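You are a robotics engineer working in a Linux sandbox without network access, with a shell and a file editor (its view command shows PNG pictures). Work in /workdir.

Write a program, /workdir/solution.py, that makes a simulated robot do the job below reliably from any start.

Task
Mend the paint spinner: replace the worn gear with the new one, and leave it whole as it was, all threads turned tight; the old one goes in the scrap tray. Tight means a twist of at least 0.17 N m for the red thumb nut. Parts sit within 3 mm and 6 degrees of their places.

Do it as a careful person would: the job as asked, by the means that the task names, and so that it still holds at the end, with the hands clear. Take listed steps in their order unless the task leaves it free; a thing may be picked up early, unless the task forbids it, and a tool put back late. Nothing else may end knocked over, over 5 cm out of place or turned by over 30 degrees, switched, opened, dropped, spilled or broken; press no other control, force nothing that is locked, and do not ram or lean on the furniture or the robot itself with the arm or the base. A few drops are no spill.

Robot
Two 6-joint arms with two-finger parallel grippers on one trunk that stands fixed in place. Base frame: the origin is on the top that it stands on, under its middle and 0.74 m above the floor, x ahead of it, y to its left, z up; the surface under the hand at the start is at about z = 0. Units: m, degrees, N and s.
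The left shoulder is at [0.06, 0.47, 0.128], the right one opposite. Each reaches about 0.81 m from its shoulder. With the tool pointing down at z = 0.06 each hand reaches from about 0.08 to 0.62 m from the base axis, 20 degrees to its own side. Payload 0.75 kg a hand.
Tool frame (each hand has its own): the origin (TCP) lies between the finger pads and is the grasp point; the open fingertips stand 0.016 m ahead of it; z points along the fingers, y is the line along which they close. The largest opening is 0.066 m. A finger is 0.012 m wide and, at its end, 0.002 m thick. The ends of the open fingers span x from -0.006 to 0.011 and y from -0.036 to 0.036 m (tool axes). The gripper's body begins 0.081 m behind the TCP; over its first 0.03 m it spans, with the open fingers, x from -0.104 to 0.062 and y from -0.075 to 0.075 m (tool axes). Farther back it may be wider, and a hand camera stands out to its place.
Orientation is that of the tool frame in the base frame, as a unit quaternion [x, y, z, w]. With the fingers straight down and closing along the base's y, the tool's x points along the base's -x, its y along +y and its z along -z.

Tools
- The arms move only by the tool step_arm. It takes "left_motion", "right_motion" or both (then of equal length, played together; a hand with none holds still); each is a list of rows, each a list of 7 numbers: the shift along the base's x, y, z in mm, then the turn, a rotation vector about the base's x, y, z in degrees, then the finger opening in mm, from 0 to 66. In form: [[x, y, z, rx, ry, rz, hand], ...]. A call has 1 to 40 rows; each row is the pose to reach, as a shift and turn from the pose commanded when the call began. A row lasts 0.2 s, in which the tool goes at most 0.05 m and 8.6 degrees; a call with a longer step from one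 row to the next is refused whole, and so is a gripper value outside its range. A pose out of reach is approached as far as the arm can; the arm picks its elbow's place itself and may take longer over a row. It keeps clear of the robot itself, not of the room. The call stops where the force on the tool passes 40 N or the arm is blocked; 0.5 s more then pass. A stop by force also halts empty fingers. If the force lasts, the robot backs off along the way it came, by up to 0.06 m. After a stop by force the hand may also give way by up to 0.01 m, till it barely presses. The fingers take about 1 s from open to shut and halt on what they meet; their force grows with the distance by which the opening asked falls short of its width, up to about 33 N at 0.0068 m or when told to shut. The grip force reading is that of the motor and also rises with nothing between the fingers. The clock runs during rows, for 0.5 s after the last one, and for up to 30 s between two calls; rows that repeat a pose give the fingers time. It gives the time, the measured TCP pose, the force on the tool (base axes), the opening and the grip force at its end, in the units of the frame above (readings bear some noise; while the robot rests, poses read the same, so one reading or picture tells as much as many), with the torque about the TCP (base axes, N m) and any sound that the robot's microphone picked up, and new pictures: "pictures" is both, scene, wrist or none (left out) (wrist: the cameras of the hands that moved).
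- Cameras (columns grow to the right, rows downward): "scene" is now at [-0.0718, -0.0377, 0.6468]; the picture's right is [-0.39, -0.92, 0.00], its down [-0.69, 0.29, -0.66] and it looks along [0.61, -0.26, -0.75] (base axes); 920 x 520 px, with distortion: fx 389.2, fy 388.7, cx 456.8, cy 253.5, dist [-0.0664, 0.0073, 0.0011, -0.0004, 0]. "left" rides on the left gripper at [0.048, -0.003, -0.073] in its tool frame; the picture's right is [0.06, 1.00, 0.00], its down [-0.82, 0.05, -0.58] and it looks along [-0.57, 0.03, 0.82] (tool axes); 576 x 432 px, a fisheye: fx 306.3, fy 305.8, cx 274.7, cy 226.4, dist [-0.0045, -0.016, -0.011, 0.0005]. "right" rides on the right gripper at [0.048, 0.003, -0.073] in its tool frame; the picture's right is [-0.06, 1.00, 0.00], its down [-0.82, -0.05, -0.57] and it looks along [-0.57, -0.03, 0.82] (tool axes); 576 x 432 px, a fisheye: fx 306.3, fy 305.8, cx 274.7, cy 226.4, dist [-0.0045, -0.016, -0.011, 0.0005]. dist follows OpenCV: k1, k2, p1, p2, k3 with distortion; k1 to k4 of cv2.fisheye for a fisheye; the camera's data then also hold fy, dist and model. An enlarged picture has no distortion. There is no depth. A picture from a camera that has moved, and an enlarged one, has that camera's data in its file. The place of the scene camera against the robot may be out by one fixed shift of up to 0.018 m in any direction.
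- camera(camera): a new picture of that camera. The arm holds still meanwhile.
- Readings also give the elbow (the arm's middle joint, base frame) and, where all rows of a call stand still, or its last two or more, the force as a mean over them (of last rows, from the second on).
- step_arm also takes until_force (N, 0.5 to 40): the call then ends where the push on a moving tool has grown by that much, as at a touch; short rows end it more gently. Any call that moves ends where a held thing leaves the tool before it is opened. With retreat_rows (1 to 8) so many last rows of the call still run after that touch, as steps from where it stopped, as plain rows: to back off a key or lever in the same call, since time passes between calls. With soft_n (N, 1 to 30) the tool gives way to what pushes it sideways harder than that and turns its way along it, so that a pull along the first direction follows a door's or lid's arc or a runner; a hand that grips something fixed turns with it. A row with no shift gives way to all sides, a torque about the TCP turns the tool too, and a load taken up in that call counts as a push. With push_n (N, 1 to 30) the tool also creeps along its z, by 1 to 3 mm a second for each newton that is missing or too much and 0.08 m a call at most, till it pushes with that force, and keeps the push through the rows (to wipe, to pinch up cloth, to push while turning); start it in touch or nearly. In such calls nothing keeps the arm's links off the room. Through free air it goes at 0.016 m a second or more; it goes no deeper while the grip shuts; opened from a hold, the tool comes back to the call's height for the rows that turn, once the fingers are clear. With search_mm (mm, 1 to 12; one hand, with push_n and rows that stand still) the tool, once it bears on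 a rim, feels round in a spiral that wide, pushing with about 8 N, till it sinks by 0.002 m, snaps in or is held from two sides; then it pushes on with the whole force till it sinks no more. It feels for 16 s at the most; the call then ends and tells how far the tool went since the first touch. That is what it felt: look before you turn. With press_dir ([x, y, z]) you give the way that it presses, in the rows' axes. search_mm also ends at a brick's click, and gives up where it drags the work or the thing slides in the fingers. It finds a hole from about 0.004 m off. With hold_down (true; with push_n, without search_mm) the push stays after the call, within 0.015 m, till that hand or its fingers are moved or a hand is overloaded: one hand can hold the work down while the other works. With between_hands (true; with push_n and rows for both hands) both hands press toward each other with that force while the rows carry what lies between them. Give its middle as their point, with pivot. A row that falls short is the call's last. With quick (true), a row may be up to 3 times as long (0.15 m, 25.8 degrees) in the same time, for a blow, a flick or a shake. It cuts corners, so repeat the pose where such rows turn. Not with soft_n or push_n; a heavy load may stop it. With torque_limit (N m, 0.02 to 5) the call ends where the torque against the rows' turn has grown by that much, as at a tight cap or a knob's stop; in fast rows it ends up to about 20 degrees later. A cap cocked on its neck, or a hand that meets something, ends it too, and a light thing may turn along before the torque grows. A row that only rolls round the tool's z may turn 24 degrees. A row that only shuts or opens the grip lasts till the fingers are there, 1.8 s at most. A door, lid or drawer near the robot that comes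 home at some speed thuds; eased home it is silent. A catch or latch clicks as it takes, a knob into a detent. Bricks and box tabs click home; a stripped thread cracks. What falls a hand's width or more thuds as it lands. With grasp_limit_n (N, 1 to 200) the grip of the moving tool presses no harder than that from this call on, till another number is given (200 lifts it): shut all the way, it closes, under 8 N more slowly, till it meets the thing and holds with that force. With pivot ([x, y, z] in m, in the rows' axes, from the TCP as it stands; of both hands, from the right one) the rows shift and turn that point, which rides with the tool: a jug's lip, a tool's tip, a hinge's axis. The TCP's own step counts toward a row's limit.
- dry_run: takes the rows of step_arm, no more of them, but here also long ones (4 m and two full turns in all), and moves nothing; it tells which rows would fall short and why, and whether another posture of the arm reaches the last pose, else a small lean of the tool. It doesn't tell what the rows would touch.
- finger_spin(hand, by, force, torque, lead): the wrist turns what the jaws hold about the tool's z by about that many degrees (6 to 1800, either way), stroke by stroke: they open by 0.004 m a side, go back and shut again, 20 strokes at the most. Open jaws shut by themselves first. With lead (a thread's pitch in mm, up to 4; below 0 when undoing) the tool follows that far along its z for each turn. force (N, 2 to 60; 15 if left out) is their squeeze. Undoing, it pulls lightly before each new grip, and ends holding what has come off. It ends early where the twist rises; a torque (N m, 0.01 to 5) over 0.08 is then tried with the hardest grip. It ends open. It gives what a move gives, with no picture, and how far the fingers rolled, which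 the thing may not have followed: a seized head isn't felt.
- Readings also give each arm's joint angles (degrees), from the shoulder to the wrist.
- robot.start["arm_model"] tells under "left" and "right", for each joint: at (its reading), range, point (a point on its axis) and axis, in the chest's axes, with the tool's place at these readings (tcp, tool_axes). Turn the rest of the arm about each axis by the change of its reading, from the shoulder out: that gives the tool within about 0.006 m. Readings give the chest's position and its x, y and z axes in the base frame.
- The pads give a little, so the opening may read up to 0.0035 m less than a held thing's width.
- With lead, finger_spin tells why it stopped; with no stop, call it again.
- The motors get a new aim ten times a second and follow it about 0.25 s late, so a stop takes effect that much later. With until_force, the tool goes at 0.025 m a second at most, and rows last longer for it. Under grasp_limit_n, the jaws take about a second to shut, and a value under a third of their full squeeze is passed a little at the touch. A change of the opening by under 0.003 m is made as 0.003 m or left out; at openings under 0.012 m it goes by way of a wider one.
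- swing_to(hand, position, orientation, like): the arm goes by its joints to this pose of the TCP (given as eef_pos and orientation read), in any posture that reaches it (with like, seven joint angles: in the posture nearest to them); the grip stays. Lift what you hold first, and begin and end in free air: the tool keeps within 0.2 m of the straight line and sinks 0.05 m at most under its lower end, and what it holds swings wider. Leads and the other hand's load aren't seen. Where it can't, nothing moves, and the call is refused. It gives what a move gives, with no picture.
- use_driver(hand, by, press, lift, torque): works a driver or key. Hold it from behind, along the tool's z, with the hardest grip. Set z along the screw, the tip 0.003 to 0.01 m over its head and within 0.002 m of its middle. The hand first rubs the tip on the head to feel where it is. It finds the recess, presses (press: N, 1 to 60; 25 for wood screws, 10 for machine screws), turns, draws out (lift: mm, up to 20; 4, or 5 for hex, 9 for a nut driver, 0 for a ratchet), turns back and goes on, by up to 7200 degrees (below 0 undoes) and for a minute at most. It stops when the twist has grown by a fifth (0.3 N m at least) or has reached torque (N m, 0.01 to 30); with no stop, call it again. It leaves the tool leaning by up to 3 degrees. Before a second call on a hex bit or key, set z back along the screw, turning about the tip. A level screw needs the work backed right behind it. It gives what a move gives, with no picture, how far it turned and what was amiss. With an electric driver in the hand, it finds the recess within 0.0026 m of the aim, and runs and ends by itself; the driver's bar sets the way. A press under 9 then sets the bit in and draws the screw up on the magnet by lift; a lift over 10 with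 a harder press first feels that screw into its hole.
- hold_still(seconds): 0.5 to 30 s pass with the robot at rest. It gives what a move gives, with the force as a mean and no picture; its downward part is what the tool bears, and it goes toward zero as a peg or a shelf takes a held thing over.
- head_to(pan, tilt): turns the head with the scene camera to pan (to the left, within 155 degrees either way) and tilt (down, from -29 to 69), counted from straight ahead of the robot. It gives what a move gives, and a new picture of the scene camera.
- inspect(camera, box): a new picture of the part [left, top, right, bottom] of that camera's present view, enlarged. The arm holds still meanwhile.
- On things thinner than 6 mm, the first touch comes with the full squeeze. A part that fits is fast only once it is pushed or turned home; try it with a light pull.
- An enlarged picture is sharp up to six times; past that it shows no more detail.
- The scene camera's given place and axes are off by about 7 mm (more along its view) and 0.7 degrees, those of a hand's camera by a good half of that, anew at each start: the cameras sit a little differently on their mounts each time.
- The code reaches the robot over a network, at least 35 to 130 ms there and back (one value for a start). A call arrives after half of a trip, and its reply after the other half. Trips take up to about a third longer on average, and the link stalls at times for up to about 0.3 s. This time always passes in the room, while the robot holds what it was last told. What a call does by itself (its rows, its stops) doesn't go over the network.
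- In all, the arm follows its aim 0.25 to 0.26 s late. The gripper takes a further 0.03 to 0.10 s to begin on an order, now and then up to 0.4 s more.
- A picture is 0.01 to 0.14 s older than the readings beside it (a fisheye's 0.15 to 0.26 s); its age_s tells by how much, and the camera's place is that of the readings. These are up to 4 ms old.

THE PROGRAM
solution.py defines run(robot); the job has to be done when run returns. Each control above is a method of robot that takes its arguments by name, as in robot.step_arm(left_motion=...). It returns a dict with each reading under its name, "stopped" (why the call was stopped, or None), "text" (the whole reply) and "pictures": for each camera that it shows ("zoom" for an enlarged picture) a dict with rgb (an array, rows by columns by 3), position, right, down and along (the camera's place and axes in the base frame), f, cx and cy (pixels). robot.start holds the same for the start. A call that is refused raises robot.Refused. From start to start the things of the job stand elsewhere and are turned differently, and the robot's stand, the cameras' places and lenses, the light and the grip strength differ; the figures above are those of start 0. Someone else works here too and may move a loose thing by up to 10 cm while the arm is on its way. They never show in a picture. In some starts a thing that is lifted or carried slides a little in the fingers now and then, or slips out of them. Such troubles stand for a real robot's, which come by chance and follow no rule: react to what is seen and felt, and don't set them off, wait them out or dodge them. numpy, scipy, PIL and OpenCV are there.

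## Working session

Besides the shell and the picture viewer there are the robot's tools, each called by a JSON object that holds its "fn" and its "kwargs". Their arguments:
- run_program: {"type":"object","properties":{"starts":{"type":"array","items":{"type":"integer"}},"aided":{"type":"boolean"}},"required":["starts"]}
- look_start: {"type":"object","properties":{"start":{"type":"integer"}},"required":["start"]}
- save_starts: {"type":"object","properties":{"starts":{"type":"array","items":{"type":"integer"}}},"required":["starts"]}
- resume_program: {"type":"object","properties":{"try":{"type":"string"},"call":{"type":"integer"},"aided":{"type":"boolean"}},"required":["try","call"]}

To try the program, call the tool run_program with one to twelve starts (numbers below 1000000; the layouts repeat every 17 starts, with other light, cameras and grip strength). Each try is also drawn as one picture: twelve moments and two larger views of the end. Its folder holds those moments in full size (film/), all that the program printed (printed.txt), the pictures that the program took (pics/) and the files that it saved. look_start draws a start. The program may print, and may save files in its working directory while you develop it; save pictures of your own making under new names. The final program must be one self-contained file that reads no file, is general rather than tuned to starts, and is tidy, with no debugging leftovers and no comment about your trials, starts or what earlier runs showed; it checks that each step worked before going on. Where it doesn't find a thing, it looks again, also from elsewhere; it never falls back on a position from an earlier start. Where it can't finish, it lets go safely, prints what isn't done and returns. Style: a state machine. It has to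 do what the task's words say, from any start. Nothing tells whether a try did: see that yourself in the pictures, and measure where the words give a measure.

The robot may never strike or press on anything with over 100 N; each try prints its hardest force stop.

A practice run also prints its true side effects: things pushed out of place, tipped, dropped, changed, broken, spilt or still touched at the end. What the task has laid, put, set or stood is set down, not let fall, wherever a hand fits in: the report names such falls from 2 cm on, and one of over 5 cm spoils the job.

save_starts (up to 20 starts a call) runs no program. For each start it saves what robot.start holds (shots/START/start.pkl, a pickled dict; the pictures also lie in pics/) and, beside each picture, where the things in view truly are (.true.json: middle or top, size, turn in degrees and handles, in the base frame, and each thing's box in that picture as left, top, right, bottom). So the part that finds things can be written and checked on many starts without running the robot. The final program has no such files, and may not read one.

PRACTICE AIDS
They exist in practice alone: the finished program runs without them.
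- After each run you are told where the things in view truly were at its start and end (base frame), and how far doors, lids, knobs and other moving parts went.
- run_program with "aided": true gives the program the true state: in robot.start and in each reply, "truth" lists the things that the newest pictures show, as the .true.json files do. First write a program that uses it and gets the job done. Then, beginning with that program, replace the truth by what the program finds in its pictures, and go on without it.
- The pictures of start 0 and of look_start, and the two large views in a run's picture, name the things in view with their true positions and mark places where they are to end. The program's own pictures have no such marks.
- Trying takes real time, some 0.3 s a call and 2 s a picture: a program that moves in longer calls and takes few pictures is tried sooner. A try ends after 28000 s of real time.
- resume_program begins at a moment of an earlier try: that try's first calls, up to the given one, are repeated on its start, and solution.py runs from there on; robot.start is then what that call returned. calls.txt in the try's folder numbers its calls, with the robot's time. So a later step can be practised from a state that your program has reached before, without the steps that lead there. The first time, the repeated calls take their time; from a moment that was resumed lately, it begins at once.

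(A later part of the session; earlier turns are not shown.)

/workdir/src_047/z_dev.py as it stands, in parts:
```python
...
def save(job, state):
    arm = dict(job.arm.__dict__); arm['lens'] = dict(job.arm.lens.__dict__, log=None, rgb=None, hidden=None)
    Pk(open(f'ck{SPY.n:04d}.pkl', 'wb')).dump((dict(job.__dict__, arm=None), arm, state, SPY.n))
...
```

```bash
cd /workdir; python3 - <<'EOF'
from PIL import Image, ImageDraw
import glob
W,H=520,294
sheet=Image.new('RGB',(3*W,4*H))
for k,s in enumerate(range(124,136)):
    f=sorted(glob.glob(f'runs/047_start{s}/film/*.png'))[-1]
    im=Image.open(f).convert('RGB').resize((W,H),Image.LANCZOS)
    ImageDraw.Draw(im).text((4,4),f'{s} {f.split("/")[-1]}',fill=(255,255,0))
    sheet.paste(im,((k%3)*W,(k//3)*H))
sheet.save('end047.png')
EOF
cmp solution.py final_047.py && cmp solution.py runs/047_start135/solution.py && echo "solution.py is the tested file"; grep -n '#' solution.py | grep -v '^[0-9]*:# ---' | cut -c1-170
```

```text
solution.py is the tested file
87:# A shape is a table of edge points: place, outward normal, wall (the point shows only where its
88:# wall faces the camera) and tone (how the colour inside differs from the colour outside).
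140:    rough: np.ndarray       # smooth outline, for finding it
141:    fine: np.ndarray        # all its edges, for measuring it
144:    rims: tuple = ()        # further edges, which help to measure it but not to tell its turn
145:    period: float = 360     # the turn after which it looks the same
146:    grain: float = .6       # the blur at which its fine edges still show
147:    round: bool = True      # whether the rough outline is the same at every turn
148:    stretch: float = 0      # half the length of its straight middle, if it is oblong
149:    least: float = .42      # the share of its edges that must be seen
150:    warmest: float = 9      # how much redder than blue its face may look
151:    width: float = 0        # the opening that holds it
152:    tips: float = 0         # the height of the fingertips when they hold it
153:    aside: float = 2.5      # its place along the tool's x when it is held
154:    seat: tuple = (0, 0)    # x and z of its place in the spinner's base
155:    pin: float = 82.1       # the height of the pin's tip that it goes over
156:    leeway: float = 1.      # how well it has to be centred over that tip
178:# The nut after a fall: the boss that it shows when upside down, and its body about the wheel's middle when on its side.
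202:# The outline of the wide open fingertips as the hand's camera sees it, in the tool's frame.
205:# The corners of the gripper's body, in the tool's frame, with those of its long tail first.
429:    HAND = 200          # from the wrist to the TCP
430:    STRETCH = 565       # the farthest that the wrist is sent from the shoulder
431:    FOLD = 195          # the nearest that the wrist is sent to the shoulder's upright axis
442:        self.offset = np.zeros(6)       # how far the joints truly stand from their readings
450:    # kinematics
497:    # commands
559:    # moves
615:    # camera
682:    WORK_REACH = 515        # the farthest from the shoulder that the hand works upright over the spinner
683:    STROKE = 160            # how far the last joint turns either way on the nut
684:    THREAD = 6              # the length of the nut's thread, with a pitch of 1
685:    TIGHT = .17             # the least twist in N m that counts as tight
686:    CLEAR = 127             # how high over the board the tool travels
687:    PATIENCE = 14           # how many setbacks it puts up with
688:    POLE = (-60, 0)         # the robot's own neck
689:    WALL = -620             # the nearest that the wall on its right may be
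690:    FIELD = (330, -130)     # the middle of the part of the table that it searches
698:        self.place = {}             # where each loose thing was last seen
699:        self.held = None            # the thing in the hand
700:        self.hold = None            # its pose in the tool's frame
702:        self.origin = None          # where the spinner belongs
704:        self.level = 8              # the height of the board's top
705:        self.failed = None          # the state of the last setback
706:        self.retried = False        # whether the held part has been tried twice in this grip
707:        self.grasps = []            # the grasps that have been tried since a part was last taken
720:    # states
955:    # the spinner
1004:        grasp, lead = arm.goal, 25      # the arm gives way most sideways, so there the command leads most
1022:    # finding
1142:    # handling
```

View /workdir/end047.png

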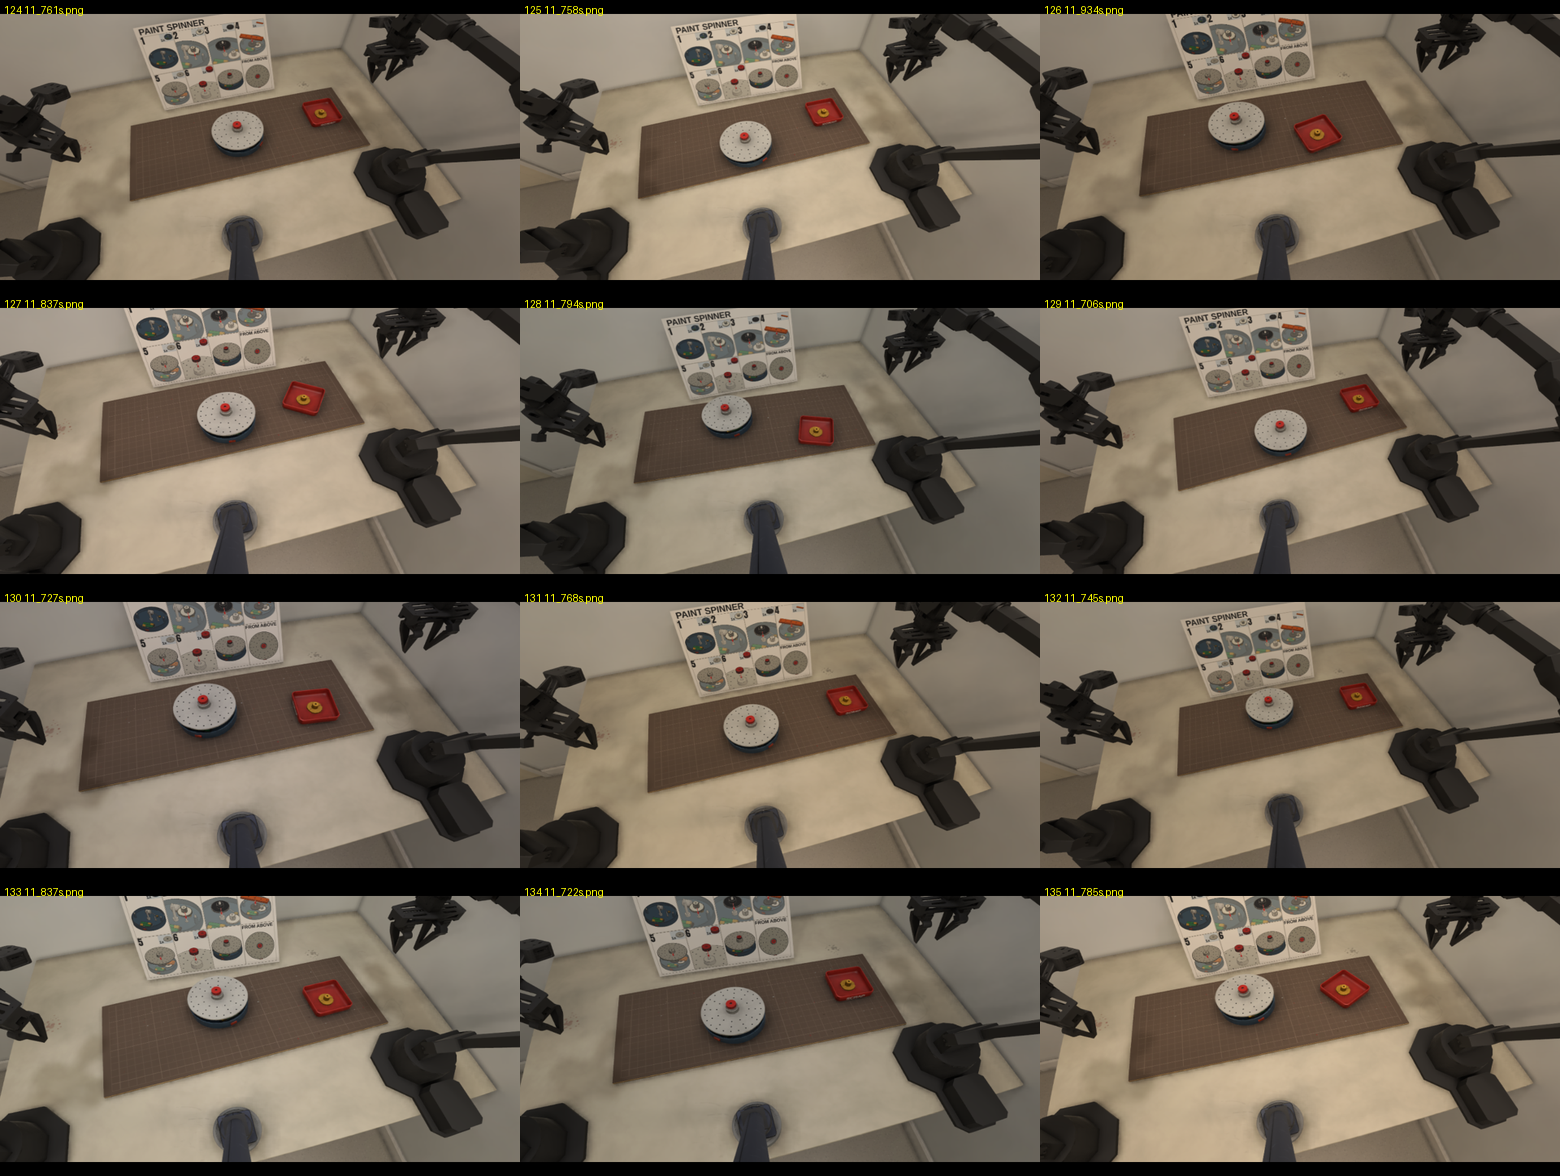

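View /workdir/runs/047_start127/film.png

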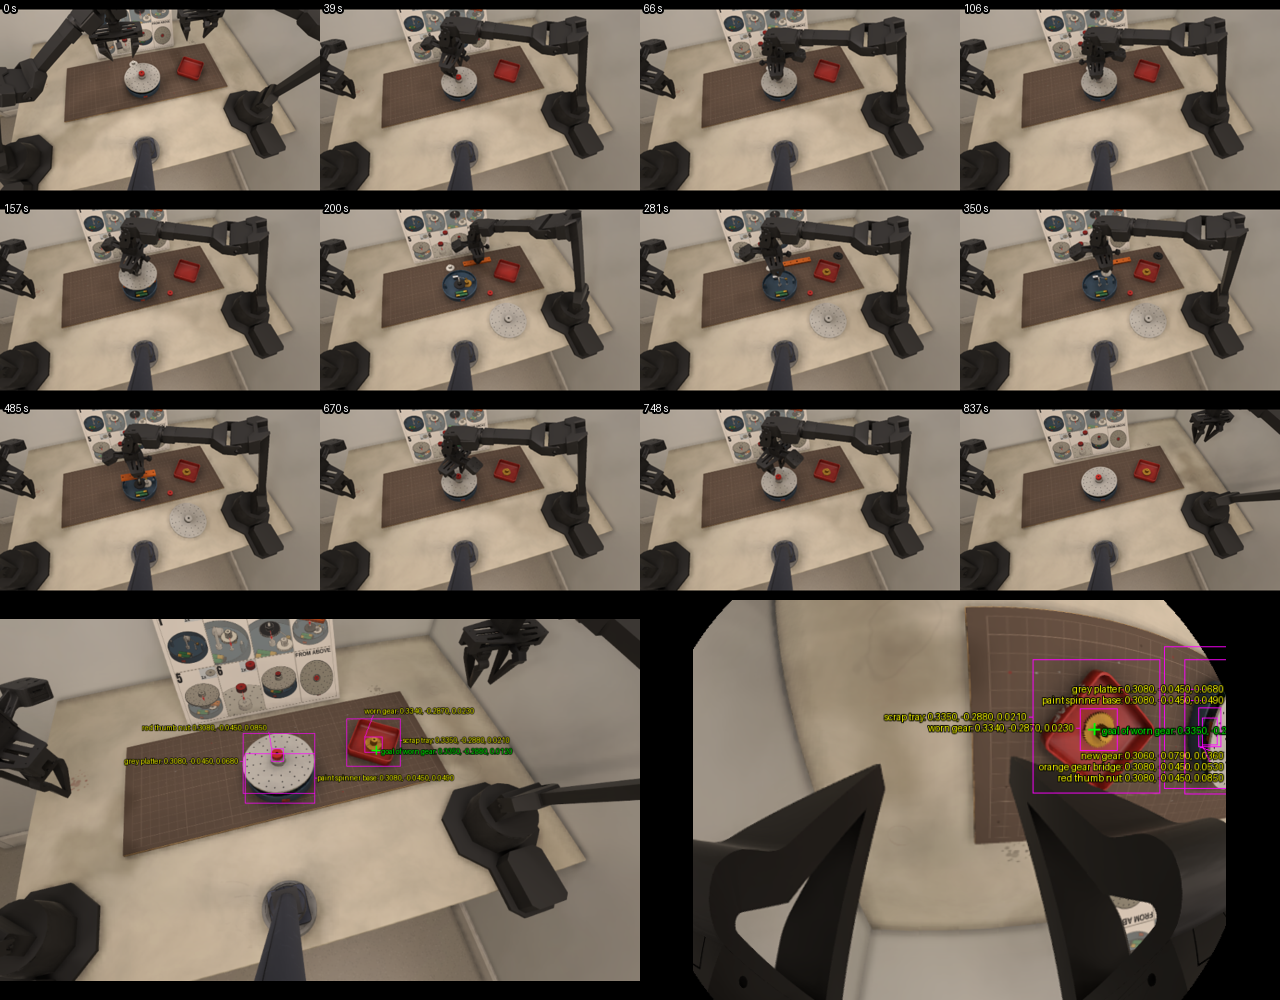

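View /workdir/runs/047_start131/film.png

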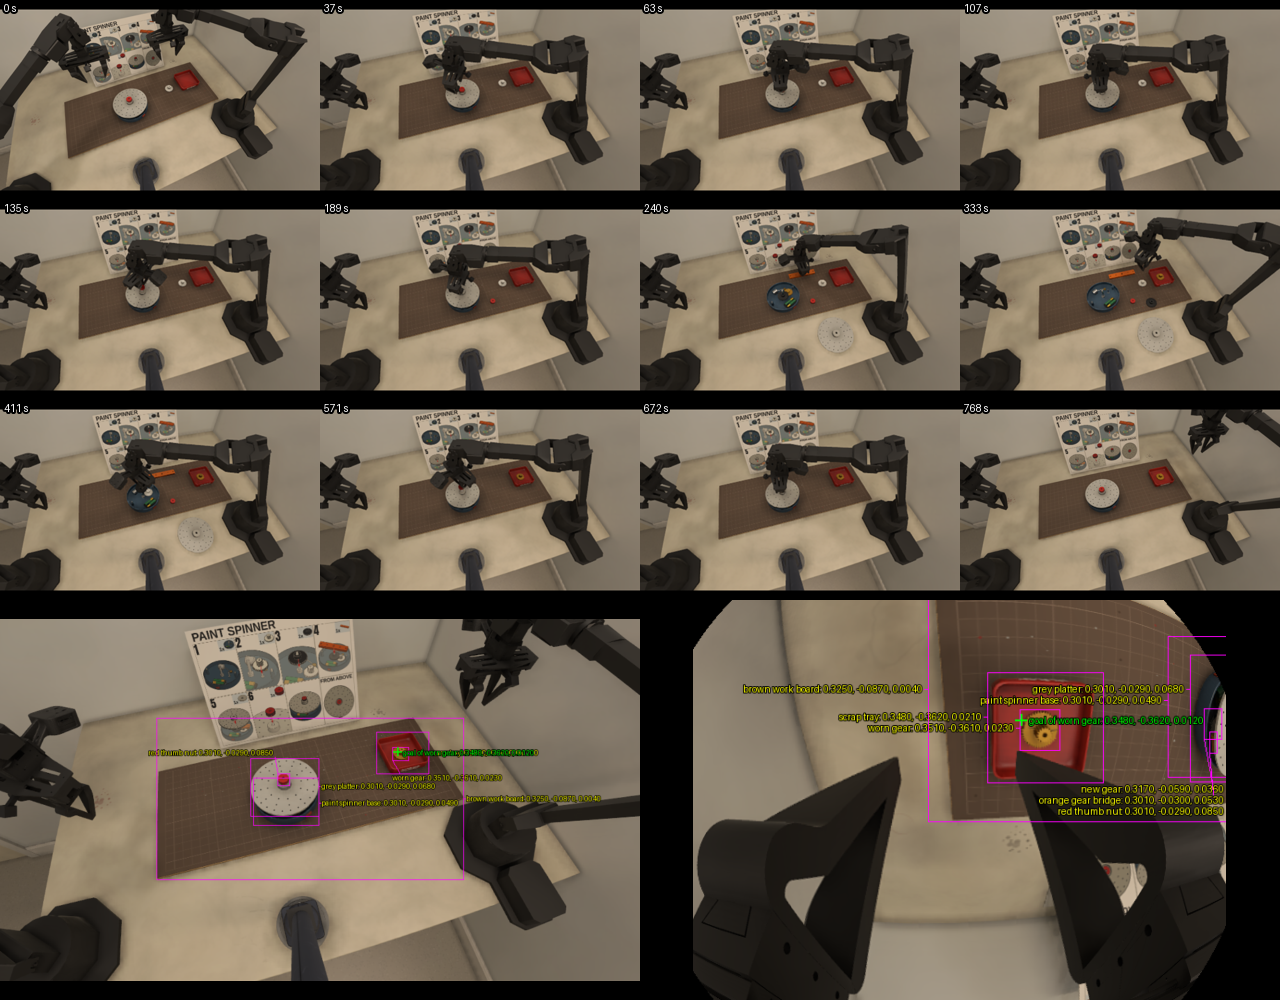

